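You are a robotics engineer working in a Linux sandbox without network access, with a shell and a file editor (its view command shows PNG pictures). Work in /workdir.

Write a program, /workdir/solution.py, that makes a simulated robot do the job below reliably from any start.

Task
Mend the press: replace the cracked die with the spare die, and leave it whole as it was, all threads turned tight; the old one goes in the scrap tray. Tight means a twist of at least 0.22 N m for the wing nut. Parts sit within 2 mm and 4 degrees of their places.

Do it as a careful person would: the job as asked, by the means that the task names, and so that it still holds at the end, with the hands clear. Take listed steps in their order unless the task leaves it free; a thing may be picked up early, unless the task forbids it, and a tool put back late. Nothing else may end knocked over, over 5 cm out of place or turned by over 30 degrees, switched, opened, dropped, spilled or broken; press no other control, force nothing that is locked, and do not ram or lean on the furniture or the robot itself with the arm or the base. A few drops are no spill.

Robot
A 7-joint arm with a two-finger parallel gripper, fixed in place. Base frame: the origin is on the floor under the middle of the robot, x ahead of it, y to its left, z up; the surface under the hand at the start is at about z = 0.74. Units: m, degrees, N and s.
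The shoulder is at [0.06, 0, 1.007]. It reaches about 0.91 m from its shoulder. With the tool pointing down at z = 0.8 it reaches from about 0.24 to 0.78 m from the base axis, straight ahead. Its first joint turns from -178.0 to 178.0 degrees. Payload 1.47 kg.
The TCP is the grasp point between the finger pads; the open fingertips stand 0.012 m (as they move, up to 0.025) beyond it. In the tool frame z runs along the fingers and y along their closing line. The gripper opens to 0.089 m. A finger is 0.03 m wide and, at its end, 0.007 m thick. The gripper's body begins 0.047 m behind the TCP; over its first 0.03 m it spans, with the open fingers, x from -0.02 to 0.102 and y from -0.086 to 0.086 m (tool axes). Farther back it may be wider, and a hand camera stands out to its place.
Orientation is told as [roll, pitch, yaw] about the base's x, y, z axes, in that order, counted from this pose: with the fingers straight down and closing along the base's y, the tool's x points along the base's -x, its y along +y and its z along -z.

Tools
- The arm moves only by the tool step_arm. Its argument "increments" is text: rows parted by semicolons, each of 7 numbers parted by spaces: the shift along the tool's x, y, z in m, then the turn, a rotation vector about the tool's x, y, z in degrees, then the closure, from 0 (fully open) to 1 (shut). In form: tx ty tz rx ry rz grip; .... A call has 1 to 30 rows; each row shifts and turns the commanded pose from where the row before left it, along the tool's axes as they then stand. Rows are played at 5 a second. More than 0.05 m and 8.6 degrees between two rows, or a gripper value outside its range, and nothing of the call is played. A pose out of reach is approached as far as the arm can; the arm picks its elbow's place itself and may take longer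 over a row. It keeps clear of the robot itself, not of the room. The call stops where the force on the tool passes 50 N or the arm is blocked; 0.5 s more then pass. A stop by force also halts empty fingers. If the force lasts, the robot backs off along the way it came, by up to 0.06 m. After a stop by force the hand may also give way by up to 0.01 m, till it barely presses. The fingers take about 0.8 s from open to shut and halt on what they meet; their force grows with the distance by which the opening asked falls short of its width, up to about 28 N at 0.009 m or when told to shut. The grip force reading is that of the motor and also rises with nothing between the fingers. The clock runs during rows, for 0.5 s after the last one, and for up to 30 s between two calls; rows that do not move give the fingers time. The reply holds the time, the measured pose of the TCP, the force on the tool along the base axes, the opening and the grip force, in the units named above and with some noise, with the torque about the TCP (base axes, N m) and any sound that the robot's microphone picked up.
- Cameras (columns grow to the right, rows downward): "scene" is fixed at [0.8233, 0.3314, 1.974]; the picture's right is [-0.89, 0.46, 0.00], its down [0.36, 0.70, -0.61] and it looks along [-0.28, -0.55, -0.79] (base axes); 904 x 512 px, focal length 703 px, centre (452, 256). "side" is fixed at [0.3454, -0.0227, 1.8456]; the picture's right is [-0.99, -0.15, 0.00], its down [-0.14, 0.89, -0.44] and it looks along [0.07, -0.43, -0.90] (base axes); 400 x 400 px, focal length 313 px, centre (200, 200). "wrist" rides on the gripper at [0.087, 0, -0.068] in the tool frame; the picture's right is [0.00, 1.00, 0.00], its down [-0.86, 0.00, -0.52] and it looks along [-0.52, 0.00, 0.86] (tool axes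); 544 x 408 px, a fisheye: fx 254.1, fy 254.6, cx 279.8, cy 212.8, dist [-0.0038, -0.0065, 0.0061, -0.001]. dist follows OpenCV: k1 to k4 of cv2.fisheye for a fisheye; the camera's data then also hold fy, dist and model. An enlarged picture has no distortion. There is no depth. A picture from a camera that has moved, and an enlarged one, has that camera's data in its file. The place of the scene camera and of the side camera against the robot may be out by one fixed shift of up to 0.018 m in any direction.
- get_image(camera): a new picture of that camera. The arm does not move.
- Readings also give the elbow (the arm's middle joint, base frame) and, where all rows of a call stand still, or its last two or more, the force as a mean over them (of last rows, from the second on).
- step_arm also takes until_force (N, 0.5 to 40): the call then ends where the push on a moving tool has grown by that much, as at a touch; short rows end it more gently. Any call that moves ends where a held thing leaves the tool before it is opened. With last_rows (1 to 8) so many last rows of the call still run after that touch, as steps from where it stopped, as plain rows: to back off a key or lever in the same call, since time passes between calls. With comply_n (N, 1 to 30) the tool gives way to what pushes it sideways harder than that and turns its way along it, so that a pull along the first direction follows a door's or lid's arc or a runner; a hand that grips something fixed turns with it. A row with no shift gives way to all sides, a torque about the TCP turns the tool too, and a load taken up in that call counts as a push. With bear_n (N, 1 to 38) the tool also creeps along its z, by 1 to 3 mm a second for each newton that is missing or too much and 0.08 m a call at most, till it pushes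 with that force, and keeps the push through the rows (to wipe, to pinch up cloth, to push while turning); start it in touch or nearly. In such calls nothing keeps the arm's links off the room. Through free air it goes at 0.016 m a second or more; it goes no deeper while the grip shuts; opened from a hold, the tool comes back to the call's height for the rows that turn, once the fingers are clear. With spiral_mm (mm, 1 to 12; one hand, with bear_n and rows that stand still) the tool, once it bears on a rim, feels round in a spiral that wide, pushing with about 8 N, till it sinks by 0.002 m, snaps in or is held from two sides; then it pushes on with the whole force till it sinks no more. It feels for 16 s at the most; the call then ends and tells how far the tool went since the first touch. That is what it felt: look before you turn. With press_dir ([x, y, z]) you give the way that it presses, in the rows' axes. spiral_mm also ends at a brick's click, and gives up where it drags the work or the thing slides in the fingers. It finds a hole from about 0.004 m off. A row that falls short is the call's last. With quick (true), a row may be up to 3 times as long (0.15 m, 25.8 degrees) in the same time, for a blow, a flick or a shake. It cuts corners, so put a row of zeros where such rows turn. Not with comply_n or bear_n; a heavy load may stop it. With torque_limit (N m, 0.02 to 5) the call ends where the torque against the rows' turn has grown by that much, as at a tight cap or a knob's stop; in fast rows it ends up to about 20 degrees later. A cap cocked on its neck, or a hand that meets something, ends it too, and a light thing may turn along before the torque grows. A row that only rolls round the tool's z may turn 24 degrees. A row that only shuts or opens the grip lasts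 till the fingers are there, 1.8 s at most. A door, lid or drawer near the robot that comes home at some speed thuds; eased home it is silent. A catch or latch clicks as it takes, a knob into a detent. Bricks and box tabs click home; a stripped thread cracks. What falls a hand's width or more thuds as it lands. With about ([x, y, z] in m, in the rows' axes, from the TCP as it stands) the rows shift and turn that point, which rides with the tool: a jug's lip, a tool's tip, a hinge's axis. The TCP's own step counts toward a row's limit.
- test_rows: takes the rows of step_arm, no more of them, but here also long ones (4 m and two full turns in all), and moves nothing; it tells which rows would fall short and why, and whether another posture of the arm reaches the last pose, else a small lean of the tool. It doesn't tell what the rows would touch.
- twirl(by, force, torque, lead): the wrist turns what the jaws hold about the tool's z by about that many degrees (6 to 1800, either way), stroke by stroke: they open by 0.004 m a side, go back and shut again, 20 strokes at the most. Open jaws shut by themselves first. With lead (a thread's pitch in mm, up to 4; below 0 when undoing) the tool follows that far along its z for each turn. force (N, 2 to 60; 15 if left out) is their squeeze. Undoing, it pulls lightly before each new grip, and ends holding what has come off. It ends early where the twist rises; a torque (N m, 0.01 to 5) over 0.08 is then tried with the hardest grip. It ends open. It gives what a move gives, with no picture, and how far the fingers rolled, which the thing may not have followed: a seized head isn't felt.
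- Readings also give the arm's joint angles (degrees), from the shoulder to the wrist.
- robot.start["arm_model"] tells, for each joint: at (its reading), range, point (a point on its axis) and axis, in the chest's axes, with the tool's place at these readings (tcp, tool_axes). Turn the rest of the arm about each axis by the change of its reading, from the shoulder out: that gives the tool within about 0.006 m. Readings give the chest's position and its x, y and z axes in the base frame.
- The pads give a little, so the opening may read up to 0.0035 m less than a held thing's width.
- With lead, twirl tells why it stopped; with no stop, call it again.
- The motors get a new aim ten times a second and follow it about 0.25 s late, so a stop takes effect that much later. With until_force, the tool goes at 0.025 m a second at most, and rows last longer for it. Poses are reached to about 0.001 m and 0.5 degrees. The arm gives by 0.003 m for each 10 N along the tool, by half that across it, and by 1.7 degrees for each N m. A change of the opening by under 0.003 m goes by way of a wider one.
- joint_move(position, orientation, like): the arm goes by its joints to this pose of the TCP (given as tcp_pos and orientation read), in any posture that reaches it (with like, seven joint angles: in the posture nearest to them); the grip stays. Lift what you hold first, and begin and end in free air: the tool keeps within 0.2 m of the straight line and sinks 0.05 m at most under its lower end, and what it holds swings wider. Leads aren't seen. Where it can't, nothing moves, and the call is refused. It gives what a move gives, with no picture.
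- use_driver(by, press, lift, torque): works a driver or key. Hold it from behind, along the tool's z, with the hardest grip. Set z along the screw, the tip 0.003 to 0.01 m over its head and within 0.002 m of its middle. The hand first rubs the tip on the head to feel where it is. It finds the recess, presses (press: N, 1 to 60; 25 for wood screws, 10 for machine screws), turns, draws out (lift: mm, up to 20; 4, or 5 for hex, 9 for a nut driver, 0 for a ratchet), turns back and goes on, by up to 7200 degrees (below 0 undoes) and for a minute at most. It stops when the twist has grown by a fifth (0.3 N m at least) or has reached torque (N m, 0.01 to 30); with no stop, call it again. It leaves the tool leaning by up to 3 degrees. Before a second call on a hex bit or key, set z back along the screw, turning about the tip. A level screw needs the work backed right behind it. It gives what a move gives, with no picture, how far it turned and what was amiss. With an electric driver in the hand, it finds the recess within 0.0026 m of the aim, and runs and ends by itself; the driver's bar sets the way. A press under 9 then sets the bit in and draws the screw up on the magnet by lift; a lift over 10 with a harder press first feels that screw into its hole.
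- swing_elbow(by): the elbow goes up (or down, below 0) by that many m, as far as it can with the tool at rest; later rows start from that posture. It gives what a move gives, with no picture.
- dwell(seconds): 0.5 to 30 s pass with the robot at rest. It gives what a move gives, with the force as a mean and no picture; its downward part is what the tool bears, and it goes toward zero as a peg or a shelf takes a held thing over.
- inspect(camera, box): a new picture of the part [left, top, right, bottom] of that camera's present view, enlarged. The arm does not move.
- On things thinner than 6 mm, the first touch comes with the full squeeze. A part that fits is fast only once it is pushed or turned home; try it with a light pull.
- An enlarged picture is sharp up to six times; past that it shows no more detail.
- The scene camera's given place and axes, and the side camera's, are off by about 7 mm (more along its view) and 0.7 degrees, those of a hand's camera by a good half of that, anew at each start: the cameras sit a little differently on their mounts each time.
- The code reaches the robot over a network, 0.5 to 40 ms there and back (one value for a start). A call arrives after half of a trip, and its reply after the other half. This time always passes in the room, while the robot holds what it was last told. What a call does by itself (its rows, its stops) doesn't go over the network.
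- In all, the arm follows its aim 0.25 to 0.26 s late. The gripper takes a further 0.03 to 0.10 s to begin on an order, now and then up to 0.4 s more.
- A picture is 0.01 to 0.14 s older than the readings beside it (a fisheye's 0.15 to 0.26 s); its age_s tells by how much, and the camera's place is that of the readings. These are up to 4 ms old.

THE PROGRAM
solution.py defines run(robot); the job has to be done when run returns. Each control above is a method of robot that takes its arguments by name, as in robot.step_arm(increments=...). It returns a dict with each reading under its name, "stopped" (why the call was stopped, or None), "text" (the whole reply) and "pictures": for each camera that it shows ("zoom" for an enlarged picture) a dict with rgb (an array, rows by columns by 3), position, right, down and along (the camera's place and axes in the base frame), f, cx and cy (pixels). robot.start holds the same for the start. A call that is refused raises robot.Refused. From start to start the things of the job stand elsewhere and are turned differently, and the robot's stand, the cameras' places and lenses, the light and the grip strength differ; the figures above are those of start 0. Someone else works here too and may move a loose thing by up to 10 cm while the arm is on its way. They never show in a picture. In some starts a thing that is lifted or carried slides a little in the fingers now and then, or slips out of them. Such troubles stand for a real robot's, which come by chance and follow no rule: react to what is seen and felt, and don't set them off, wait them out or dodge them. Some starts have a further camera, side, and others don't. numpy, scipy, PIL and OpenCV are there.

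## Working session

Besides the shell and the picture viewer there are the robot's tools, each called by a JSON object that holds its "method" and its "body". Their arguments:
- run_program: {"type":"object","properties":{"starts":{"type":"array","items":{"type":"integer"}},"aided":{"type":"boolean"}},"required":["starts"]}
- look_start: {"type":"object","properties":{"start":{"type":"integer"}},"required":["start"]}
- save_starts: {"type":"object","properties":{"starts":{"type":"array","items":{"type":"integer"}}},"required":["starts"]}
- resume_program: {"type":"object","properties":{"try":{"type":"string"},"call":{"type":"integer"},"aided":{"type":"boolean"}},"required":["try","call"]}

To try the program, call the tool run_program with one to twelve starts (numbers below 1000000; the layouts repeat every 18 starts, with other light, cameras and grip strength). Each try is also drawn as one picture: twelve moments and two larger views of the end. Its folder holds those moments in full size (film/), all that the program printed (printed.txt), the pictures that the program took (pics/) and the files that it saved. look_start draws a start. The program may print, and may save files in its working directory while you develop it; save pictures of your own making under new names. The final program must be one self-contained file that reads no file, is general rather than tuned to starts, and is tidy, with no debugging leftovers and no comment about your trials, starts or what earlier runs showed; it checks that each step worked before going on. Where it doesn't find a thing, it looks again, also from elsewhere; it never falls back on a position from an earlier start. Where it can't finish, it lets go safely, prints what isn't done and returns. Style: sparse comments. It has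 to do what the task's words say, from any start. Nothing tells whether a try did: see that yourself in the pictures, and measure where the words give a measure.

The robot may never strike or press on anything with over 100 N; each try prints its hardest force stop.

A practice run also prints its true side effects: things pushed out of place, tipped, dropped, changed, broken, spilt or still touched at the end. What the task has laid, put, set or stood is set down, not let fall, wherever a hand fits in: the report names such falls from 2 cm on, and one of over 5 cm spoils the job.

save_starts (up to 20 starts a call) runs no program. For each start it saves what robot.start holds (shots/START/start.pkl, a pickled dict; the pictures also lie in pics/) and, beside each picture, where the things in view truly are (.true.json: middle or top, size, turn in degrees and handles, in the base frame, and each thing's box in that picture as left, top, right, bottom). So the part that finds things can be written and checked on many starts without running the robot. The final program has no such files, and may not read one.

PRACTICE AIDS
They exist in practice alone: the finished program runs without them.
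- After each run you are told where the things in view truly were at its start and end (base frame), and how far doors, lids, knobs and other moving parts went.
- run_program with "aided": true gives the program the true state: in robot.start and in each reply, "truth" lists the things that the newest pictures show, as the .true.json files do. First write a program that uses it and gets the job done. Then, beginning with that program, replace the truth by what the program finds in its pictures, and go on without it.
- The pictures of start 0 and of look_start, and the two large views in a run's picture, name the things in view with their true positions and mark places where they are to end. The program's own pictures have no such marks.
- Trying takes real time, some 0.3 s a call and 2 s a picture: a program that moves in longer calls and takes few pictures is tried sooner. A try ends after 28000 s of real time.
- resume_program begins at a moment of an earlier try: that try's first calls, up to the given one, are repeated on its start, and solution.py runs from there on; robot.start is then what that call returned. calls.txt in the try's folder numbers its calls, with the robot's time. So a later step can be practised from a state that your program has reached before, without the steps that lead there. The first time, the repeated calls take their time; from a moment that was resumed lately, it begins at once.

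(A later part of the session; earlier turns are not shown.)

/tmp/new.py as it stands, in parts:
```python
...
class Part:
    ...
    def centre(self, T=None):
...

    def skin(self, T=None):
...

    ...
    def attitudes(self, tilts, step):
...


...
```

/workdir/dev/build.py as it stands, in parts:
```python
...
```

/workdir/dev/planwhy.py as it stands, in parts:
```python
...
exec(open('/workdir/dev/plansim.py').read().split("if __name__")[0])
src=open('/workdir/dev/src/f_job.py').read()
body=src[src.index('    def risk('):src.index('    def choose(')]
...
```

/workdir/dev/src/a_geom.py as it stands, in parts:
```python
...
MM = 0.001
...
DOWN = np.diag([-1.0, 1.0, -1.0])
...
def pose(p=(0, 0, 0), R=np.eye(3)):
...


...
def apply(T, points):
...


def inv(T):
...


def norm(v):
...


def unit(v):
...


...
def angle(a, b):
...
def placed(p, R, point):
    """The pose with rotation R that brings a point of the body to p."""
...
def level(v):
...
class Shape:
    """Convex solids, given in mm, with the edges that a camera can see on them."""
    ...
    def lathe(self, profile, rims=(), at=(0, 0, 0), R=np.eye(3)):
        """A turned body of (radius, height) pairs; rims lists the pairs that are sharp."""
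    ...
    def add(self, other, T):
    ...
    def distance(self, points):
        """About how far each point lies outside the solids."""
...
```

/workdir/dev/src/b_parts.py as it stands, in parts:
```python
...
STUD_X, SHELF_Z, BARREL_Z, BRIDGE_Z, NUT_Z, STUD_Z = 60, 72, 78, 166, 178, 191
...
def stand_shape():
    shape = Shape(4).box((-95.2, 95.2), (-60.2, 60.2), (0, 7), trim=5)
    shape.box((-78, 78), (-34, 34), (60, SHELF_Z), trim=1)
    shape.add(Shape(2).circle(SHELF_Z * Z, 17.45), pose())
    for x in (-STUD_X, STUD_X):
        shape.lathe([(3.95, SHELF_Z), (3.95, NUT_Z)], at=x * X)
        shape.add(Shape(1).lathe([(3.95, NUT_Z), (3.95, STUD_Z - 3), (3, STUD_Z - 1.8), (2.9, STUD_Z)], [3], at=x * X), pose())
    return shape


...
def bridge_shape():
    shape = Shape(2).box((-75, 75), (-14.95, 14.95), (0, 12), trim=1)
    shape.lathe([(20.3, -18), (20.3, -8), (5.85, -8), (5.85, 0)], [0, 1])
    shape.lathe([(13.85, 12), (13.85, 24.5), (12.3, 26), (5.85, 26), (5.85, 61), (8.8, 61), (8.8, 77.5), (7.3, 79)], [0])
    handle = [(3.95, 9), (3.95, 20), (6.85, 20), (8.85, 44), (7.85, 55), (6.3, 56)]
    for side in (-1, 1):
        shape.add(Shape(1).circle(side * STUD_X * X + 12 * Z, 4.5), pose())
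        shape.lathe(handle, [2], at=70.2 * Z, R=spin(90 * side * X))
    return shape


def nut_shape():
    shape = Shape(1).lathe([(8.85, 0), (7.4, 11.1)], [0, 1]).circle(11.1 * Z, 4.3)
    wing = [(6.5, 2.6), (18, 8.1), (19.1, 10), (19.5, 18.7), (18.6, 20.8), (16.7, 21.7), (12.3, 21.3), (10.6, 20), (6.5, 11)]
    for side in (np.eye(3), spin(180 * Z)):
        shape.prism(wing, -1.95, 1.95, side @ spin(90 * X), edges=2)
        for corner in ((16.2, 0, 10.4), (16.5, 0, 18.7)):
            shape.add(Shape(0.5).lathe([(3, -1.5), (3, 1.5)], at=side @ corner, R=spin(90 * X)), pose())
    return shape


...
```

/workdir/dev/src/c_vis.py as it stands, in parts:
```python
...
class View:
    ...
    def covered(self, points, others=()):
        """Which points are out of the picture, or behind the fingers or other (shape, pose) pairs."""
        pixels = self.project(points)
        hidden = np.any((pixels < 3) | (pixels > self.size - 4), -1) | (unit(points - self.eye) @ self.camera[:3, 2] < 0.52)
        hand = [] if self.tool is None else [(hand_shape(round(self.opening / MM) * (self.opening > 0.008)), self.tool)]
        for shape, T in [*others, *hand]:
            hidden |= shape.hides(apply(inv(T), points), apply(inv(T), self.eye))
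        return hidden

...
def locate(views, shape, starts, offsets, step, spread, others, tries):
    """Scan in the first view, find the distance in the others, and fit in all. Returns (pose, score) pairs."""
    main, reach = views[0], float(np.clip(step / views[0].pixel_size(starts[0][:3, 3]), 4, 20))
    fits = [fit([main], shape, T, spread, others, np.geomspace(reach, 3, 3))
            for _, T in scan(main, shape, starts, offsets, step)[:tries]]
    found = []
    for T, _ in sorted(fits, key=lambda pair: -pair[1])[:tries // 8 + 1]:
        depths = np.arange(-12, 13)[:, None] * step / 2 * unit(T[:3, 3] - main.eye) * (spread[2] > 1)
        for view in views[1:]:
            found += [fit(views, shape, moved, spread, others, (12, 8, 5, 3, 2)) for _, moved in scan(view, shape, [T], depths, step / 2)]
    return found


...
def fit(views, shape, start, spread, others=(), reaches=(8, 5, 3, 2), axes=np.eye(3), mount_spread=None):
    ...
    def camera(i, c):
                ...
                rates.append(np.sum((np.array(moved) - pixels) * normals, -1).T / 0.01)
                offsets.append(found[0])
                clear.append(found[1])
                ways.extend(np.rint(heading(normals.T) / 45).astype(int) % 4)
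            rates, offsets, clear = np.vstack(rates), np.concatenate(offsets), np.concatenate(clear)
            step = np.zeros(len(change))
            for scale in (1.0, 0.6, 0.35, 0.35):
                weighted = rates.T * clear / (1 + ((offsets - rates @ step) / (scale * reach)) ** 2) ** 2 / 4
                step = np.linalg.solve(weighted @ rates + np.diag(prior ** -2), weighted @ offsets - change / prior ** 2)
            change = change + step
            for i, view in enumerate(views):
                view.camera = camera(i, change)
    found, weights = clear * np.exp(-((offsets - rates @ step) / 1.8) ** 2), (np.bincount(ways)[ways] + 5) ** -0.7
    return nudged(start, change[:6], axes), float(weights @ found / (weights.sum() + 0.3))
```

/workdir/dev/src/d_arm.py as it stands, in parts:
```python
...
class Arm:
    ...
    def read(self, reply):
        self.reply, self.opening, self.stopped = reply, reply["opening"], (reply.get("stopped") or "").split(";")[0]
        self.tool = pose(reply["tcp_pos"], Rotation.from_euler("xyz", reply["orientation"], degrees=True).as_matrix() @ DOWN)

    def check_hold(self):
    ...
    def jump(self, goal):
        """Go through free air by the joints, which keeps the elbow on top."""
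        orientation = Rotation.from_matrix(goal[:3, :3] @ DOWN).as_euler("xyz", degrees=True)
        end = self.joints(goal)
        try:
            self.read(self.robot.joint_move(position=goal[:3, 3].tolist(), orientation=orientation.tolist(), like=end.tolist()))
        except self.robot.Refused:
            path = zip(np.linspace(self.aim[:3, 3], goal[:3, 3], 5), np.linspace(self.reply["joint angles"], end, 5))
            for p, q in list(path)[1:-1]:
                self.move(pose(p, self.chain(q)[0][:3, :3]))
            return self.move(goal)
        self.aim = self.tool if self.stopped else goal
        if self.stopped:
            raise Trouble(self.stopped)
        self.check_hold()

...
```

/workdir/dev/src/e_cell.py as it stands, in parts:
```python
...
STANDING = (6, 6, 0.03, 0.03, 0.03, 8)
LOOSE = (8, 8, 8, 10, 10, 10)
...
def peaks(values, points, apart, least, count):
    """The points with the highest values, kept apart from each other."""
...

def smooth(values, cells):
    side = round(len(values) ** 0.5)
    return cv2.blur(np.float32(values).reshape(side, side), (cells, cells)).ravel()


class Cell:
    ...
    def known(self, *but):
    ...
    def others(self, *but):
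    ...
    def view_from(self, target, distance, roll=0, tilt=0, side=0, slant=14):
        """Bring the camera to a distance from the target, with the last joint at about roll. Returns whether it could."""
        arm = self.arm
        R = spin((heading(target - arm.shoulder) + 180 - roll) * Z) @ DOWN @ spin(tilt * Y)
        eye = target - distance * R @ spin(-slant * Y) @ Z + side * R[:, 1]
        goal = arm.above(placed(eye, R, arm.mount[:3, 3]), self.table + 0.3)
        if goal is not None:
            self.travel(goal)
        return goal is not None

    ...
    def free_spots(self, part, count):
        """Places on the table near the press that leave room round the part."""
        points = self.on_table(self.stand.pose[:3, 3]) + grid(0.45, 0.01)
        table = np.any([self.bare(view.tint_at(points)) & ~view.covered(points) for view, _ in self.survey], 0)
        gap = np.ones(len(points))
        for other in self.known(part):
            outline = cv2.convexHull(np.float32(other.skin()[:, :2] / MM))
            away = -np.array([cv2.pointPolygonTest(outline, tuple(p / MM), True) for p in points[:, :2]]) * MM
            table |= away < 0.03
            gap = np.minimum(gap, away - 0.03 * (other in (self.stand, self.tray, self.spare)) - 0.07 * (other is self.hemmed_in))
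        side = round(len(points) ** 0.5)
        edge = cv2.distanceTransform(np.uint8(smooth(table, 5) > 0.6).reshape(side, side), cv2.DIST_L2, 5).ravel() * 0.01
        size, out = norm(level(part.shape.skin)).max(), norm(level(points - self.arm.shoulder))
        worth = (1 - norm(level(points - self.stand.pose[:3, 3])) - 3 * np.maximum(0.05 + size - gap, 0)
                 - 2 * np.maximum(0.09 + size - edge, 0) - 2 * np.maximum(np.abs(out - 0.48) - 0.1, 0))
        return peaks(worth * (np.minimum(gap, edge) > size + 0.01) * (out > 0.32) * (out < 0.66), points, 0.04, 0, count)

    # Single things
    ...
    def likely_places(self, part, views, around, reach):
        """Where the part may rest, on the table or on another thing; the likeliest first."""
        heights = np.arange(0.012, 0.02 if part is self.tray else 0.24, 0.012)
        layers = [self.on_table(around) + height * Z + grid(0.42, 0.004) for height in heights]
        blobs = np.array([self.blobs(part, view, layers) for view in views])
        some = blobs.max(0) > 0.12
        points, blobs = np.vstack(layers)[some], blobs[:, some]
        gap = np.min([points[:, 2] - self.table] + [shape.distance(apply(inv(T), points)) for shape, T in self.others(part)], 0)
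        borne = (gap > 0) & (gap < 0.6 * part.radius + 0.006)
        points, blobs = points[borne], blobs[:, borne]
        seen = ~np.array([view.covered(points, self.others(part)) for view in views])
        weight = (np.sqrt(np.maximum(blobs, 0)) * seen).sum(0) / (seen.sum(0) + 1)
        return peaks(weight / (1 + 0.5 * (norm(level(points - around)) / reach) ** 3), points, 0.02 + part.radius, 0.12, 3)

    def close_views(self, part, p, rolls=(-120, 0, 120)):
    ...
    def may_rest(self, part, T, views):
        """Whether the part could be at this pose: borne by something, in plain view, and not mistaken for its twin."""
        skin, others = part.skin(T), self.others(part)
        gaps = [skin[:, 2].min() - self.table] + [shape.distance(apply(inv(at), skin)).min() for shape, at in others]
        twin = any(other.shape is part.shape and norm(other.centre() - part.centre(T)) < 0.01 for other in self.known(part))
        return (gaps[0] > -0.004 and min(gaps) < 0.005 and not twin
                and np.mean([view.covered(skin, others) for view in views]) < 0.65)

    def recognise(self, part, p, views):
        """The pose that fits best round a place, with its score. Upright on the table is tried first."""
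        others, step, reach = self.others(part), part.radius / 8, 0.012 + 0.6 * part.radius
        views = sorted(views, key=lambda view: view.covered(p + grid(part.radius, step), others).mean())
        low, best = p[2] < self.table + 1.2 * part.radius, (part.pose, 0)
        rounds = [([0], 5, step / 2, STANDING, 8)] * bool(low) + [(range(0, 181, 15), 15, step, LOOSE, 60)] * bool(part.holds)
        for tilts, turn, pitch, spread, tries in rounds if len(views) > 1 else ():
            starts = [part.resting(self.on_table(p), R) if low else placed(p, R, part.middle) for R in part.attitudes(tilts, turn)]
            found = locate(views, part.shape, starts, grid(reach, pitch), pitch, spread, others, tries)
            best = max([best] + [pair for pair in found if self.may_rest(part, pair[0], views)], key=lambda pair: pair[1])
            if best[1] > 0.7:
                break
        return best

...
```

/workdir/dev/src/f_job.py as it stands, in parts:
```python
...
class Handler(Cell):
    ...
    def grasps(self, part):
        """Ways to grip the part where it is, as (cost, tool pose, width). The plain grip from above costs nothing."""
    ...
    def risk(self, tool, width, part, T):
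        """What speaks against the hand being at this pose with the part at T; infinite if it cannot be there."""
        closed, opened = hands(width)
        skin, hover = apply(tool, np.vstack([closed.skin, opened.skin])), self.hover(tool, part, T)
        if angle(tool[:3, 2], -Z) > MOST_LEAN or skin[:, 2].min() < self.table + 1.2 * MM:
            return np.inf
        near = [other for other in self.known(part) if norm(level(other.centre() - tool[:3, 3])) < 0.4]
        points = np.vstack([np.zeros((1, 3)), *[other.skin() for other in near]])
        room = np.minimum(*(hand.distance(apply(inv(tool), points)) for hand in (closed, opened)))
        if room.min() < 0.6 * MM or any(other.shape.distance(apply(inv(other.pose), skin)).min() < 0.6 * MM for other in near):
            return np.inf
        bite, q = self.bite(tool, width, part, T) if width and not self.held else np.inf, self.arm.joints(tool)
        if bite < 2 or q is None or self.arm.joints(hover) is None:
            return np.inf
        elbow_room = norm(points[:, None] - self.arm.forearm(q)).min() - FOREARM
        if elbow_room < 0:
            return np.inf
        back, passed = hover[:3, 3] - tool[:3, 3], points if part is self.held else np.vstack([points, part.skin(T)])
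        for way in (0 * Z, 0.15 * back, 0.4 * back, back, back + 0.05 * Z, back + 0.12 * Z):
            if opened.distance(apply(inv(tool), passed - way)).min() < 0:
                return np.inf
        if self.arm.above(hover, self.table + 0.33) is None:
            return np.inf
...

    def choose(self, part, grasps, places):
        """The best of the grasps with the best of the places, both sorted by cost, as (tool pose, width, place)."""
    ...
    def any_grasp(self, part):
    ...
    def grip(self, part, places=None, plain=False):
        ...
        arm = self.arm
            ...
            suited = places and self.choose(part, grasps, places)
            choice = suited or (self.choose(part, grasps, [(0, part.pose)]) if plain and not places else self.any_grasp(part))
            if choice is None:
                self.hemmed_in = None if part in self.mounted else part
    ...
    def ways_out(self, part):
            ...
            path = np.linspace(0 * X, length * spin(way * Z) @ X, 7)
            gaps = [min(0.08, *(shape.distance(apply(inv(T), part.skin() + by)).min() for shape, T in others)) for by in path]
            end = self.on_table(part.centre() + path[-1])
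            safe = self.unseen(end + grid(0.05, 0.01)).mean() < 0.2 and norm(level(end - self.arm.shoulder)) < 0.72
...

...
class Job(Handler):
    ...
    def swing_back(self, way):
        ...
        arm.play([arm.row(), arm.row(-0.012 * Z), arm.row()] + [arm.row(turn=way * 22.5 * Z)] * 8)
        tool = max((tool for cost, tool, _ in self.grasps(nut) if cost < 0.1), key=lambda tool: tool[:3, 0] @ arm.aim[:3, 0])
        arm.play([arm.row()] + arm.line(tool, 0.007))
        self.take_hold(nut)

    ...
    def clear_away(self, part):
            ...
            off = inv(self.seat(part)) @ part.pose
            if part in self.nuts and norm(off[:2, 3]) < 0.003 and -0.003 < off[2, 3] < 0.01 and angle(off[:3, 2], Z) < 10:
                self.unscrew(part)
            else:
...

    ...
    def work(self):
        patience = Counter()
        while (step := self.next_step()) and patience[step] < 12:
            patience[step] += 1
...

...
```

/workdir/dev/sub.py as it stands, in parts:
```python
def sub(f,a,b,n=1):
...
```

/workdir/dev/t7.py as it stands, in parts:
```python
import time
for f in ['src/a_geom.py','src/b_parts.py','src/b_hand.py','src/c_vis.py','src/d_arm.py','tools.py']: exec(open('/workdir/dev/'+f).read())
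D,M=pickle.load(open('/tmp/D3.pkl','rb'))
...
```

```bash
cd /workdir; cat > /tmp/tidy.py <<'EOF'
exec(open('/workdir/dev/sub.py').read())
sub('src/b_parts.py','''        shape.add(Shape(1).lathe([(3.95, NUT_Z), (3.95, STUD_Z - 3), (3, STUD_Z - 1.8), (2.9, STUD_Z)], [3], at=x * X), pose())
''','''        end = [(3.95, NUT_Z), (3.95, STUD_Z - 3), (3, STUD_Z - 1.8), (2.9, STUD_Z)]
        shape.add(Shape(1).lathe(end, [3], at=x * X), pose())
''')
sub('src/b_parts.py','''    shape.lathe([(13.85, 12), (13.85, 24.5), (12.3, 26), (5.85, 26), (5.85, 61), (8.8, 61), (8.8, 77.5), (7.3, 79)], [0])
''','''    spindle = [(13.85, 12), (13.85, 24.5), (12.3, 26), (5.85, 26), (5.85, 61), (8.8, 61), (8.8, 77.5), (7.3, 79)]
    shape.lathe(spindle, [0])
''')
sub('src/b_parts.py','''(16.7, 21.7), (12.3, 21.3), (10.6, 20), (6.5, 11)]''','''(16.7, 21.7),
            (12.3, 21.3), (10.6, 20), (6.5, 11)]''')
sub('src/c_vis.py','''        hidden = np.any((pixels < 3) | (pixels > self.size - 4), -1) | (unit(points - self.eye) @ self.camera[:3, 2] < 0.52)
''','''        hidden = np.any((pixels < 3) | (pixels > self.size - 4), -1)
        hidden |= unit(points - self.eye) @ self.camera[:3, 2] < 0.52
''')
sub('src/c_vis.py','''spread, others, (12, 8, 5, 3, 2)) for _, moved in scan''','''spread, others, (12, 8, 5, 3, 2))
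                      for _, moved in scan''')
sub('src/c_vis.py','''                step = np.linalg.solve(weighted @ rates + np.diag(prior ** -2), weighted @ offsets - change / prior ** 2)
''','''                stiffness = weighted @ rates + np.diag(prior ** -2)
                step = np.linalg.solve(stiffness, weighted @ offsets - change / prior ** 2)
''')
sub('src/d_arm.py','''        self.tool = pose(reply["tcp_pos"], Rotation.from_euler("xyz", reply["orientation"], degrees=True).as_matrix() @ DOWN)
''','''        turn = Rotation.from_euler("xyz", reply["orientation"], degrees=True).as_matrix()
        self.tool = pose(reply["tcp_pos"], turn @ DOWN)
''')
sub('src/d_arm.py','''        orientation = Rotation.from_matrix(goal[:3, :3] @ DOWN).as_euler("xyz", degrees=True)
''','''        orientation = Rotation.from_matrix(goal[:3, :3] @ DOWN).as_euler("xyz", degrees=True).tolist()
''')
sub('src/d_arm.py','orientation=orientation.tolist(),','orientation=orientation,')
sub('src/e_cell.py','''"""Bring the camera to a distance from the target, with the last joint at about roll. Returns whether it could."""''','''"""Bring the camera to a distance from the target, with the last joint near roll. Returns whether it could."""''')
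sub('src/e_cell.py','''            gap = np.minimum(gap, away - 0.03 * (other in (self.stand, self.tray, self.spare)) - 0.07 * (other is self.hemmed_in))
''','''            berth = 0.03 * (other in (self.stand, self.tray, self.spare)) + 0.07 * (other is self.hemmed_in)
            gap = np.minimum(gap, away - berth)
''')
sub('src/e_cell.py','''        edge = cv2.distanceTransform(np.uint8(smooth(table, 5) > 0.6).reshape(side, side), cv2.DIST_L2, 5).ravel() * 0.01
''','''        mask = np.uint8(smooth(table, 5) > 0.6).reshape(side, side)
        edge = cv2.distanceTransform(mask, cv2.DIST_L2, 5).ravel() * 0.01
''')
sub('src/e_cell.py','''        return peaks(worth * (np.minimum(gap, edge) > size + 0.01) * (out > 0.32) * (out < 0.66), points, 0.04, 0, count)
''','''        usable = (np.minimum(gap, edge) > size + 0.01) & (out > 0.32) & (out < 0.66)
        return peaks(worth * usable, points, 0.04, 0, count)
''')
sub('src/e_cell.py','''        gap = np.min([points[:, 2] - self.table] + [shape.distance(apply(inv(T), points)) for shape, T in self.others(part)], 0)
''','''        gap = np.minimum(points[:, 2] - self.table, distance(points, self.others(part)))
''')
sub('src/e_cell.py','''        return peaks(weight / (1 + 0.5 * (norm(level(points - around)) / reach) ** 3), points, 0.02 + part.radius, 0.12, 3)
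''','''        weight /= 1 + 0.5 * (norm(level(points - around)) / reach) ** 3
        return peaks(weight, points, 0.02 + part.radius, 0.12, 3)
''')
sub('src/e_cell.py','''        gaps = [skin[:, 2].min() - self.table] + [shape.distance(apply(inv(at), skin)).min() for shape, at in others]
        twin = any(other.shape is part.shape and norm(other.centre() - part.centre(T)) < 0.01 for other in self.known(part))
        return (gaps[0] > -0.004 and min(gaps) < 0.005 and not twin
''','''        height = skin[:, 2].min() - self.table
        twin = any(other.shape is part.shape and norm(other.centre() - part.centre(T)) < 0.01
                   for other in self.known(part))
        return (height > -0.004 and min(height, distance(skin, others).min()) < 0.005 and not twin
''')
sub('src/e_cell.py','''        rounds = [([0], 5, step / 2, STANDING, 8)] * bool(low) + [(range(0, 181, 15), 15, step, LOOSE, 60)] * bool(part.holds)
''','''        rounds = [([0], 5, step / 2, STANDING, 8)] if low else []
        if part.holds:
            rounds.append((range(0, 181, 15), 15, step, LOOSE, 60))
''')
sub('src/e_cell.py','''else placed(p, R, part.middle) for R in part.attitudes(tilts, turn)]''','''else placed(p, R, part.middle)
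                      for R in part.attitudes(tilts, turn)]''')
sub('src/e_cell.py','''            best = max([best] + [pair for pair in found if self.may_rest(part, pair[0], views)], key=lambda pair: pair[1])
''','''            resting = [pair for pair in found if self.may_rest(part, pair[0], views)]
            best = max([best, *resting], key=lambda pair: pair[1])
''')
sub('src/e_cell.py','''def smooth(values, cells):''','''def distance(points, others):
    """How far each point lies from the nearest of some (shape, pose) pairs."""
    return np.min([np.ones(len(points)), *(shape.distance(apply(inv(T), points)) for shape, T in others)], 0)


def smooth(values, cells):''')
sub('src/f_job.py','''        if room.min() < 0.6 * MM or any(other.shape.distance(apply(inv(other.pose), skin)).min() < 0.6 * MM for other in near):
''','''        if room.min() < 0.6 * MM or distance(skin, [(other.shape, other.pose) for other in near]).min() < 0.6 * MM:
''')
sub('src/f_job.py','''            choice = suited or (self.choose(part, grasps, [(0, part.pose)]) if plain and not places else self.any_grasp(part))
''','''            choice = suited or self.choose(part, self.grasps(part) if places else grasps, [(0, part.pose)])
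''')
sub('src/f_job.py','''            gaps = [min(0.08, *(shape.distance(apply(inv(T), part.skin() + by)).min() for shape, T in others)) for by in path]
''','''            gaps = [min(0.08, distance(part.skin() + by, others).min()) for by in path]
''')
sub('src/f_job.py','''        tool = max((tool for cost, tool, _ in self.grasps(nut) if cost < 0.1), key=lambda tool: tool[:3, 0] @ arm.aim[:3, 0])
''','''        plain = [tool for cost, tool, _ in self.grasps(nut) if cost < 0.1]
        tool = max(plain, key=lambda tool: tool[:3, 0] @ arm.aim[:3, 0])
''')
sub('src/f_job.py','''            if part in self.nuts and norm(off[:2, 3]) < 0.003 and -0.003 < off[2, 3] < 0.01 and angle(off[:3, 2], Z) < 10:
''','''            on_axis = norm(off[:2, 3]) < 0.003 and angle(off[:3, 2], Z) < 10
            if part in self.nuts and on_axis and -0.003 < off[2, 3] < 0.01:
''')
sub('src/f_job.py','patience[step] < 12','patience[step] < 16')
EOF
python3 /tmp/tidy.py; grep -n "distance" dev/src/*.py; awk 'length>120 {print FILENAME": "FNR": "length": "$0}' dev/src/*.py
```

```text
dev/src/a_geom.py:68:def alike(A, B, distance, degrees):
dev/src/a_geom.py:69:    return norm(A[:3, 3] - B[:3, 3]) < distance and norm(rotvec(A[:3, :3].T @ B[:3, :3])) < degrees
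dev/src/a_geom.py:164:    def distance(self, points):
dev/src/c_vis.py:134:    """Scan in the first view, find the distance in the others, and fit in all. Returns (pose, score) pairs."""
dev/src/e_cell.py:24:def distance(points, others):
dev/src/e_cell.py:26:    return np.min([np.ones(len(points)), *(shape.distance(apply(inv(T), points)) for shape, T in others)], 0)
dev/src/e_cell.py:92:    def view_from(self, target, distance, roll=0, tilt=0, side=0, slant=14):
dev/src/e_cell.py:93:        """Bring the camera to a distance from the target, with the last joint near roll. Returns whether it could."""
dev/src/e_cell.py:96:        eye = target - distance * R @ spin(-slant * Y) @ Z + side * R[:, 1]
dev/src/e_cell.py:209:        edge = cv2.distanceTransform(mask, cv2.DIST_L2, 5).ravel() * 0.01
dev/src/e_cell.py:284:        gap = np.minimum(points[:, 2] - self.table, distance(points, self.others(part)))
dev/src/e_cell.py:303:        return (height > -0.004 and min(height, distance(skin, others).min()) < 0.005 and not twin
dev/src/f_job.py:48:        if hands(width)[0].distance(apply(inv(tool), part.skin(T))).min() < 0:
dev/src/f_job.py:50:        return min(np.sum(part.shape.distance(pad) < 0) for pad in apply(inv(T) @ tool, pad_points(width)))
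dev/src/f_job.py:60:        room = np.minimum(*(hand.distance(apply(inv(tool), points)) for hand in (closed, opened)))
dev/src/f_job.py:61:        if room.min() < 0.6 * MM or distance(skin, [(other.shape, other.pose) for other in near]).min() < 0.6 * MM:
dev/src/f_job.py:71:            if opened.distance(apply(inv(tool), passed - way)).min() < 0:
dev/src/f_job.py:226:            gaps = [min(0.08, distance(part.skin() + by, others).min()) for by in path]
```

```bash
cd /workdir; sed -i -E 's/def distance\(points, others\)/def clearance(points, others)/; s/ distance\(points, self.others/ clearance(points, self.others/; s/ distance\(skin, / clearance(skin, /; s/ distance\(part.skin\(\) \+ by/ clearance(part.skin() + by/' dev/src/e_cell.py dev/src/f_job.py; grep -n "clearance" dev/src/*.py; python3 dev/build.py final; awk 'length>120' solution.py | wc -l; cp solution.py dev/cand_036.py; wc -l solution.py
python3 - <<'EOF'
import ast,builtins
src=open('/workdir/solution.py').read(); t=ast.parse(src)
defs=[n.name for n in ast.walk(t) if isinstance(n,(ast.FunctionDef,ast.ClassDef))]
import re
for d in set(defs):
    if len(re.findall(r'\b'+d+r'\b',src))<2: print('unused',d)
for n in t.body:
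    if isinstance(n,ast.Assign):
        for x in ast.walk(n.targets[0]):
            if isinstance(x,ast.Name) and len(re.findall(r'\b'+x.id+r'\b',src))<2: print('unused const',x.id)
EOF
(timeout 200 python3 dev/plansim.py 4000 3 0.15 3 2>&1 | tail -5)
```

```text
dev/src/e_cell.py:24:def clearance(points, others):
dev/src/e_cell.py:284:        gap = np.minimum(points[:, 2] - self.table, clearance(points, self.others(part)))
dev/src/e_cell.py:303:        return (height > -0.004 and min(height, clearance(skin, others).min()) < 0.005 and not twin
dev/src/f_job.py:61:        if room.min() < 0.6 * MM or clearance(skin, [(other.shape, other.pose) for other in near]).min() < 0.6 * MM:
dev/src/f_job.py:226:            gaps = [min(0.08, clearance(part.skin() + by, others).min()) for by in path]
0
1569 solution.py
4000 4 ok 24 29s 3
4001 5 ok 26 29s 2
4002 6 ok 25 19s 4
```

{"method": "run_program", "body": {"starts": [262,263,264,265,266,267,268,269,270,271,272,273], "aided": false}}

```text
start 262: the program ran to its end; ended at 1235 s after 802 calls; force stops 0; side effects: scrap tray was pushed out of place; picture: runs/036_start262/film.png
truly, at the start (base frame, m): spare die middle [0.663, -0.32, 0.751], turned 6.0 degrees; brass barrel middle [0.474, -0.481, 0.862], turned -135.0 degrees; press bridge middle [0.474, -0.481, 0.936], turned -135.0 degrees; wing nut middle [0.516, -0.439, 0.929], turned -135.0 degrees; wing nut middle [0.431, -0.523, 0.929], turned -135.0 degrees; scrap tray top [0.315, -0.633, 0.744], turned -135.0 degrees; press stand middle [0.474, -0.481, 0.836], turned -135.0 degrees
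truly, at the end (base frame, m): spare die middle [0.473, -0.48, 0.815], turned -75.0 degrees; brass barrel middle [0.473, -0.48, 0.862], turned -134.0 degrees; press bridge middle [0.474, -0.48, 0.936], turned -135.0 degrees; wing nut middle [0.515, -0.437, 0.929], turned 3.0 degrees; wing nut middle [0.431, -0.522, 0.929], turned -171.0 degrees; cracked die middle [0.283, -0.673, 0.755], turned -90.0 degrees; scrap tray top [0.283, -0.673, 0.744], turned -130.0 degrees; press stand middle [0.473, -0.48, 0.836], turned -135.0 degrees; scrap tray middle [0.283, -0.673, 0.755], turned -130.0 degrees
Setback: stopped in row 6: the held thing left the tool
Setback: the cracked die is not where it should be
Setback: the cracked die is not where it should be
Setback: the scrap tray is not where it should be
The press is mended.

start 263: the program ran to its end; ended at 4339 s after 2208 calls; force stops 0; side effects: none; picture: runs/036_start263/film.png
truly, at the start (base frame, m): spare die middle [0.534, -0.37, 0.751], turned 57.0 degrees; brass barrel middle [0.438, -0.516, 0.862], turned -135.0 degrees; press bridge middle [0.438, -0.516, 0.936], turned -135.0 degrees; wing nut middle [0.481, -0.474, 0.929], turned -135.0 degrees; wing nut middle [0.396, -0.559, 0.929], turned -135.0 degrees; scrap tray top [0.279, -0.668, 0.744], turned -135.0 degrees
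truly, at the end (base frame, m): spare die middle [0.534, -0.37, 0.751], turned 57.0 degrees; brass barrel middle [0.003, -0.751, 0.766], turned -41.0 degrees; press bridge middle [0.378, -0.326, 0.788], turned -90.0 degrees; wing nut middle [0.317, -0.407, 0.751], turned -59.0 degrees; wing nut middle [0.27, -0.473, 0.751], turned -54.0 degrees; cracked die middle [0.438, -0.516, 0.815], turned -135.0 degrees; scrap tray top [0.279, -0.668, 0.744], turned -135.0 degrees; press stand middle [0.438, -0.516, 0.836], turned -135.0 degrees; leaflet middle [0.876, -0.488, 0.873], turned -128.0 degrees
Setback: the part has slipped
Setback: stopped in row 1: the held thing left the tool
Setback: stopped in row 8: the held thing left the tool
Setback: the held thing left the tool
Setback: the barrel was not found
Setback: the barrel was not found
Setback: the barrel was not found
Setback: the barrel was not found
Setback: the barrel was not found
Setback: the barrel was not found
Setback: the barrel was not found
Setback: the barrel was not found
Not done: the cracked die is not in the scrap tray; the spare die is not on the press; the barrel is not on the press; the bridge is not on the press; the first wing nut is not on the press; the second wing nut is not on the press

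start 264: the program ran to its end; ended at 921 s after 595 calls; force stops 0; side effects: none; picture: runs/036_start264/film.png
truly, at the start (base frame, m): spare die middle [0.626, -0.361, 0.751], turned -174.0 degrees; brass barrel middle [0.403, -0.41, 0.862], turned -135.0 degrees; press bridge middle [0.403, -0.41, 0.936], turned -135.0 degrees; wing nut middle [0.445, -0.368, 0.929], turned -135.0 degrees; wing nut middle [0.361, -0.453, 0.929], turned -135.0 degrees; scrap tray top [0.244, -0.562, 0.744], turned -135.0 degrees; press stand middle [0.403, -0.41, 0.836], turned -135.0 degrees; scrap tray middle [0.244, -0.562, 0.755], turned -135.0 degrees
truly, at the end (base frame, m): spare die middle [0.402, -0.409, 0.815], turned 165.0 degrees; brass barrel middle [0.402, -0.41, 0.862], turned -135.0 degrees; press bridge middle [0.401, -0.409, 0.936], turned -135.0 degrees; wing nut middle [0.445, -0.367, 0.929], turned 2.0 degrees; wing nut middle [0.359, -0.452, 0.929], turned -168.0 degrees; cracked die middle [0.245, -0.562, 0.755], turned -90.0 degrees; scrap tray top [0.244, -0.562, 0.744], turned -135.0 degrees; press stand middle [0.402, -0.409, 0.836], turned -135.0 degrees; scrap tray middle [0.244, -0.562, 0.755], turned -135.0 degrees
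The press is mended.

start 265: the program ran to its end; ended at 928 s after 611 calls; force stops 0; side effects: none; picture: runs/036_start265/film.png
truly, at the start (base frame, m): spare die middle [0.582, -0.272, 0.751], turned -110.0 degrees; brass barrel middle [0.438, -0.375, 0.862], turned -135.0 degrees; press bridge middle [0.438, -0.375, 0.936], turned -135.0 degrees; wing nut middle [0.481, -0.332, 0.929], turned -135.0 degrees; wing nut middle [0.396, -0.417, 0.929], turned -135.0 degrees; scrap tray top [0.279, -0.527, 0.744], turned -135.0 degrees
truly, at the end (base frame, m): spare die middle [0.438, -0.373, 0.815], turned -75.0 degrees; brass barrel middle [0.438, -0.373, 0.862], turned -135.0 degrees; press bridge middle [0.437, -0.373, 0.936], turned -135.0 degrees; wing nut middle [0.48, -0.331, 0.929], turned 179.0 degrees; wing nut middle [0.395, -0.416, 0.929], turned -170.0 degrees; cracked die middle [0.279, -0.527, 0.755], turned 180.0 degrees; scrap tray top [0.279, -0.527, 0.744], turned -135.0 degrees; press stand middle [0.437, -0.374, 0.836], turned -135.0 degrees; scrap tray middle [0.279, -0.527, 0.755], turned -135.0 degrees
The press is mended.

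start 266: the program ran to its end; ended at 938 s after 618 calls; force stops 0; side effects: none; picture: runs/036_start266/film.png
truly, at the start (base frame, m): spare die middle [0.517, -0.319, 0.751], turned 18.0 degrees; brass barrel middle [0.438, -0.446, 0.862], turned -135.0 degrees; press bridge middle [0.438, -0.446, 0.936], turned -135.0 degrees; wing nut middle [0.481, -0.403, 0.929], turned -135.0 degrees; wing nut middle [0.396, -0.488, 0.929], turned -135.0 degrees; cracked die middle [0.438, -0.446, 0.815], turned -135.0 degrees; scrap tray top [0.279, -0.598, 0.744], turned -135.0 degrees; press stand middle [0.438, -0.446, 0.836], turned -135.0 degrees
truly, at the end (base frame, m): spare die middle [0.438, -0.445, 0.815], turned 105.0 degrees; brass barrel middle [0.438, -0.445, 0.862], turned -135.0 degrees; press bridge middle [0.438, -0.445, 0.936], turned -135.0 degrees; wing nut middle [0.48, -0.402, 0.929], turned 0.0 degrees; wing nut middle [0.396, -0.488, 0.929], turned -170.0 degrees; cracked die middle [0.281, -0.598, 0.755], turned -90.0 degrees; scrap tray top [0.279, -0.598, 0.744], turned -135.0 degrees; press stand middle [0.438, -0.445, 0.836], turned -135.0 degrees; scrap tray middle [0.279, -0.598, 0.755], turned -135.0 degrees
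The press is mended.

start 267: the program ran to its end; ended at 917 s after 611 calls; force stops 0; side effects: none; picture: runs/036_start267/film.png
truly, at the start (base frame, m): spare die middle [0.165, -0.377, 0.751], turned -139.0 degrees; brass barrel middle [0.368, -0.516, 0.862], turned -135.0 degrees; press bridge middle [0.368, -0.516, 0.936], turned -135.0 degrees; wing nut middle [0.41, -0.474, 0.929], turned -135.0 degrees; wing nut middle [0.325, -0.559, 0.929], turned -135.0 degrees; scrap tray top [0.208, -0.668, 0.744], turned -135.0 degrees
truly, at the end (base frame, m): spare die middle [0.366, -0.516, 0.815], turned 165.0 degrees; brass barrel middle [0.366, -0.516, 0.862], turned -135.0 degrees; press bridge middle [0.367, -0.516, 0.936], turned -135.0 degrees; wing nut middle [0.409, -0.474, 0.929], turned -176.0 degrees; wing nut middle [0.324, -0.558, 0.929], turned -171.0 degrees; cracked die middle [0.209, -0.668, 0.755], turned -90.0 degrees; scrap tray top [0.208, -0.668, 0.744], turned -135.0 degrees; press stand middle [0.367, -0.516, 0.836], turned -135.0 degrees; scrap tray middle [0.208, -0.668, 0.755], turned -135.0 degrees
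The press is mended.

start 268: the program ran to its end; ended at 1101 s after 713 calls; force stops 0; side effects: none; picture: runs/036_start268/film.png
truly, at the start (base frame, m): spare die middle [0.438, -0.119, 0.751], turned 55.0 degrees; brass barrel middle [0.438, -0.375, 0.862], turned -135.0 degrees; press bridge middle [0.438, -0.375, 0.936], turned -135.0 degrees; wing nut middle [0.481, -0.332, 0.929], turned -135.0 degrees; wing nut middle [0.396, -0.417, 0.929], turned -135.0 degrees; scrap tray top [0.279, -0.527, 0.744], turned -135.0 degrees; scrap tray middle [0.279, -0.527, 0.755], turned -135.0 degrees
truly, at the end (base frame, m): spare die middle [0.438, -0.374, 0.815], turned -73.0 degrees; brass barrel middle [0.439, -0.374, 0.862], turned -140.0 degrees; press bridge middle [0.439, -0.374, 0.936], turned -135.0 degrees; wing nut middle [0.48, -0.331, 0.929], turned 169.0 degrees; wing nut middle [0.395, -0.416, 0.929], turned -176.0 degrees; cracked die middle [0.28, -0.527, 0.755], turned -180.0 degrees; scrap tray top [0.279, -0.527, 0.744], turned -135.0 degrees; press stand middle [0.438, -0.374, 0.836], turned -135.0 degrees; scrap tray middle [0.279, -0.527, 0.755], turned -135.0 degrees
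Setback: stopped in row 8: the held thing left the tool
Setback: stopped in row 7: the held thing left the tool
The press is mended.

start 269: the program ran to its end; ended at 918 s after 612 calls; force stops 0; side effects: none; picture: runs/036_start269/film.png
truly, at the start (base frame, m): spare die middle [0.282, -0.371, 0.751], turned 62.0 degrees; brass barrel middle [0.332, -0.552, 0.862], turned -135.0 degrees; press bridge middle [0.332, -0.552, 0.936], turned -135.0 degrees; wing nut middle [0.375, -0.509, 0.929], turned -135.0 degrees; wing nut middle [0.29, -0.594, 0.929], turned -135.0 degrees; scrap tray top [0.173, -0.704, 0.744], turned -135.0 degrees
truly, at the end (base frame, m): spare die middle [0.331, -0.551, 0.815], turned 45.0 degrees; brass barrel middle [0.332, -0.552, 0.862], turned -135.0 degrees; press bridge middle [0.331, -0.552, 0.936], turned -135.0 degrees; wing nut middle [0.374, -0.509, 0.929], turned -177.0 degrees; wing nut middle [0.289, -0.593, 0.929], turned -170.0 degrees; cracked die middle [0.173, -0.704, 0.755], turned -90.0 degrees; scrap tray top [0.173, -0.704, 0.744], turned -135.0 degrees; press stand middle [0.331, -0.551, 0.836], turned -135.0 degrees; scrap tray middle [0.173, -0.704, 0.755], turned -135.0 degrees
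The press is mended.

start 270: the program ran to its end; ended at 940 s after 629 calls; force stops 0; side effects: none; picture: runs/036_start270/film.png
truly, at the start (base frame, m): spare die middle [0.519, -0.54, 0.751], turned -83.0 degrees; brass barrel middle [0.332, -0.481, 0.862], turned -135.0 degrees; press bridge middle [0.332, -0.481, 0.936], turned -135.0 degrees; wing nut middle [0.375, -0.438, 0.929], turned -135.0 degrees; wing nut middle [0.29, -0.523, 0.929], turned -135.0 degrees; scrap tray top [0.173, -0.633, 0.744], turned -135.0 degrees
truly, at the end (base frame, m): spare die middle [0.332, -0.481, 0.815], turned -135.0 degrees; brass barrel middle [0.331, -0.481, 0.862], turned -135.0 degrees; press bridge middle [0.332, -0.48, 0.936], turned -135.0 degrees; wing nut middle [0.374, -0.438, 0.929], turned 179.0 degrees; wing nut middle [0.289, -0.523, 0.929], turned -169.0 degrees; cracked die middle [0.174, -0.631, 0.755], turned -90.0 degrees; scrap tray top [0.173, -0.633, 0.744], turned -135.0 degrees; press stand middle [0.332, -0.48, 0.836], turned -135.0 degrees; scrap tray middle [0.173, -0.633, 0.755], turned -135.0 degrees
The press is mended.

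start 271: the program ran to its end; ended at 1051 s after 703 calls; force stops 0; side effects: none; picture: runs/036_start271/film.png
truly, at the start (base frame, m): spare die middle [0.618, -0.457, 0.751], turned 43.0 degrees; brass barrel middle [0.438, -0.516, 0.862], turned -135.0 degrees; press bridge middle [0.438, -0.516, 0.936], turned -135.0 degrees; wing nut middle [0.481, -0.474, 0.929], turned -135.0 degrees; wing nut middle [0.396, -0.559, 0.929], turned -135.0 degrees; cracked die middle [0.438, -0.516, 0.815], turned -135.0 degrees; scrap tray top [0.279, -0.668, 0.744], turned -135.0 degrees
truly, at the end (base frame, m): spare die middle [0.438, -0.515, 0.815], turned -15.0 degrees; brass barrel middle [0.438, -0.516, 0.862], turned -134.0 degrees; press bridge middle [0.437, -0.516, 0.936], turned -135.0 degrees; wing nut middle [0.48, -0.473, 0.929], turned 137.0 degrees; wing nut middle [0.395, -0.558, 0.929], turned 170.0 degrees; cracked die middle [0.28, -0.668, 0.755], turned -90.0 degrees; scrap tray top [0.279, -0.668, 0.744], turned -135.0 degrees; press stand middle [0.437, -0.515, 0.836], turned -135.0 degrees
Setback: the bridge is not where it should be
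The press is mended.

start 272: the program ran to its end; ended at 927 s after 606 calls; force stops 0; side effects: none; picture: runs/036_start272/film.png
truly, at the start (base frame, m): spare die middle [0.487, -0.262, 0.751], turned 121.0 degrees; brass barrel middle [0.403, -0.41, 0.862], turned -135.0 degrees; press bridge middle [0.403, -0.41, 0.936], turned -135.0 degrees; wing nut middle [0.445, -0.368, 0.929], turned -135.0 degrees; wing nut middle [0.361, -0.453, 0.929], turned -135.0 degrees; scrap tray top [0.244, -0.562, 0.744], turned -135.0 degrees
truly, at the end (base frame, m): spare die middle [0.403, -0.41, 0.815], turned 105.0 degrees; brass barrel middle [0.403, -0.41, 0.862], turned -135.0 degrees; press bridge middle [0.403, -0.41, 0.936], turned -135.0 degrees; wing nut middle [0.445, -0.367, 0.929], turned 3.0 degrees; wing nut middle [0.36, -0.452, 0.929], turned -175.0 degrees; cracked die middle [0.246, -0.563, 0.755], turned -90.0 degrees; scrap tray top [0.244, -0.562, 0.744], turned -135.0 degrees; press stand middle [0.403, -0.41, 0.836], turned -135.0 degrees; scrap tray middle [0.244, -0.562, 0.755], turned -135.0 degrees
The press is mended.

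start 273: the program ran to its end; ended at 935 s after 613 calls; force stops 0; side effects: none; picture: runs/036_start273/film.png
truly, at the start (base frame, m): spare die middle [0.467, -0.307, 0.751], turned 22.0 degrees; brass barrel middle [0.474, -0.481, 0.862], turned -135.0 degrees; press bridge middle [0.474, -0.481, 0.936], turned -135.0 degrees; wing nut middle [0.516, -0.439, 0.929], turned -135.0 degrees; wing nut middle [0.431, -0.523, 0.929], turned -135.0 degrees; scrap tray top [0.315, -0.633, 0.744], turned -135.0 degrees
truly, at the end (base frame, m): spare die middle [0.472, -0.48, 0.815], turned -15.0 degrees; brass barrel middle [0.473, -0.48, 0.862], turned -135.0 degrees; press bridge middle [0.472, -0.48, 0.936], turned -135.0 degrees; wing nut middle [0.515, -0.437, 0.929], turned 2.0 degrees; wing nut middle [0.43, -0.522, 0.929], turned -169.0 degrees; cracked die middle [0.316, -0.633, 0.755], turned -90.0 degrees; scrap tray top [0.315, -0.633, 0.744], turned -135.0 degrees; press stand middle [0.472, -0.479, 0.836], turned -135.0 degrees; scrap tray middle [0.315, -0.633, 0.755], turned -135.0 degrees
The press is mended.
```

```bash
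cd /workdir; diff -q solution.py dev/cand_036.py; ls runs/036_start262 runs/036_start263; ls runs/036_start262/pics | wc -l; ls runs/036_start262/pics | grep png | tr '\n' ' ' | cut -c1-2500; echo; cat runs/036_start262/printed.txt | cut -c1-200 | head
```

```text
runs/036_start262:
calls.txt
film
film.png
pics
printed.txt
solution.py

runs/036_start263:
calls.txt
film
film.png
pics
printed.txt
solution.py
200
000_scene.png 000_side.png 000_wrist.png 003_wrist.png 007_wrist.png 008_zoom.png 011_wrist.png 012_zoom.png 016_wrist.png 017_zoom.png 028_zoom.png 031_zoom.png 035_zoom.png 036_wrist.png 040_zoom.png 043_zoom.png 047_zoom.png 048_wrist.png 053_zoom.png 137_zoom.png 144_zoom.png 150_zoom.png 222_zoom.png 228_zoom.png 234_zoom.png 244_zoom.png 250_zoom.png 255_zoom.png 264_zoom.png 270_zoom.png 276_zoom.png 290_wrist.png 293_wrist.png 296_wrist.png 299_zoom.png 302_zoom.png 306_zoom.png 307_wrist.png 311_wrist.png 314_wrist.png 318_wrist.png 321_zoom.png 324_zoom.png 327_zoom.png 328_wrist.png 333_wrist.png 336_wrist.png 339_wrist.png 342_zoom.png 345_zoom.png 349_zoom.png 350_wrist.png 354_zoom.png 362_wrist.png 365_wrist.png 368_wrist.png 371_zoom.png 374_zoom.png 378_zoom.png 379_wrist.png 383_zoom.png 393_zoom.png 397_zoom.png 400_zoom.png 404_zoom.png 410_zoom.png 414_wrist.png 418_wrist.png 421_wrist.png 424_zoom.png 427_zoom.png 430_zoom.png 431_wrist.png 435_zoom.png 444_zoom.png 446_zoom.png 452_zoom.png 457_zoom.png 467_zoom.png 475_zoom.png 480_zoom.png 485_zoom.png 495_zoom.png 505_zoom.png 510_zoom.png 518_zoom.png 526_zoom.png 550_zoom.png 558_zoom.png 563_zoom.png 572_zoom.png 639_zoom.png 649_zoom.png 657_zoom.png 720_zoom.png 742_zoom.png 764_zoom.png 786_zoom.png 824_zoom.png 849_zoom.png 

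Setback: stopped in row 6: the held thing left the tool
Setback: the cracked die is not where it should be
Setback: the cracked die is not where it should be
Setback: the scrap tray is not where it should be
The press is mended.
```

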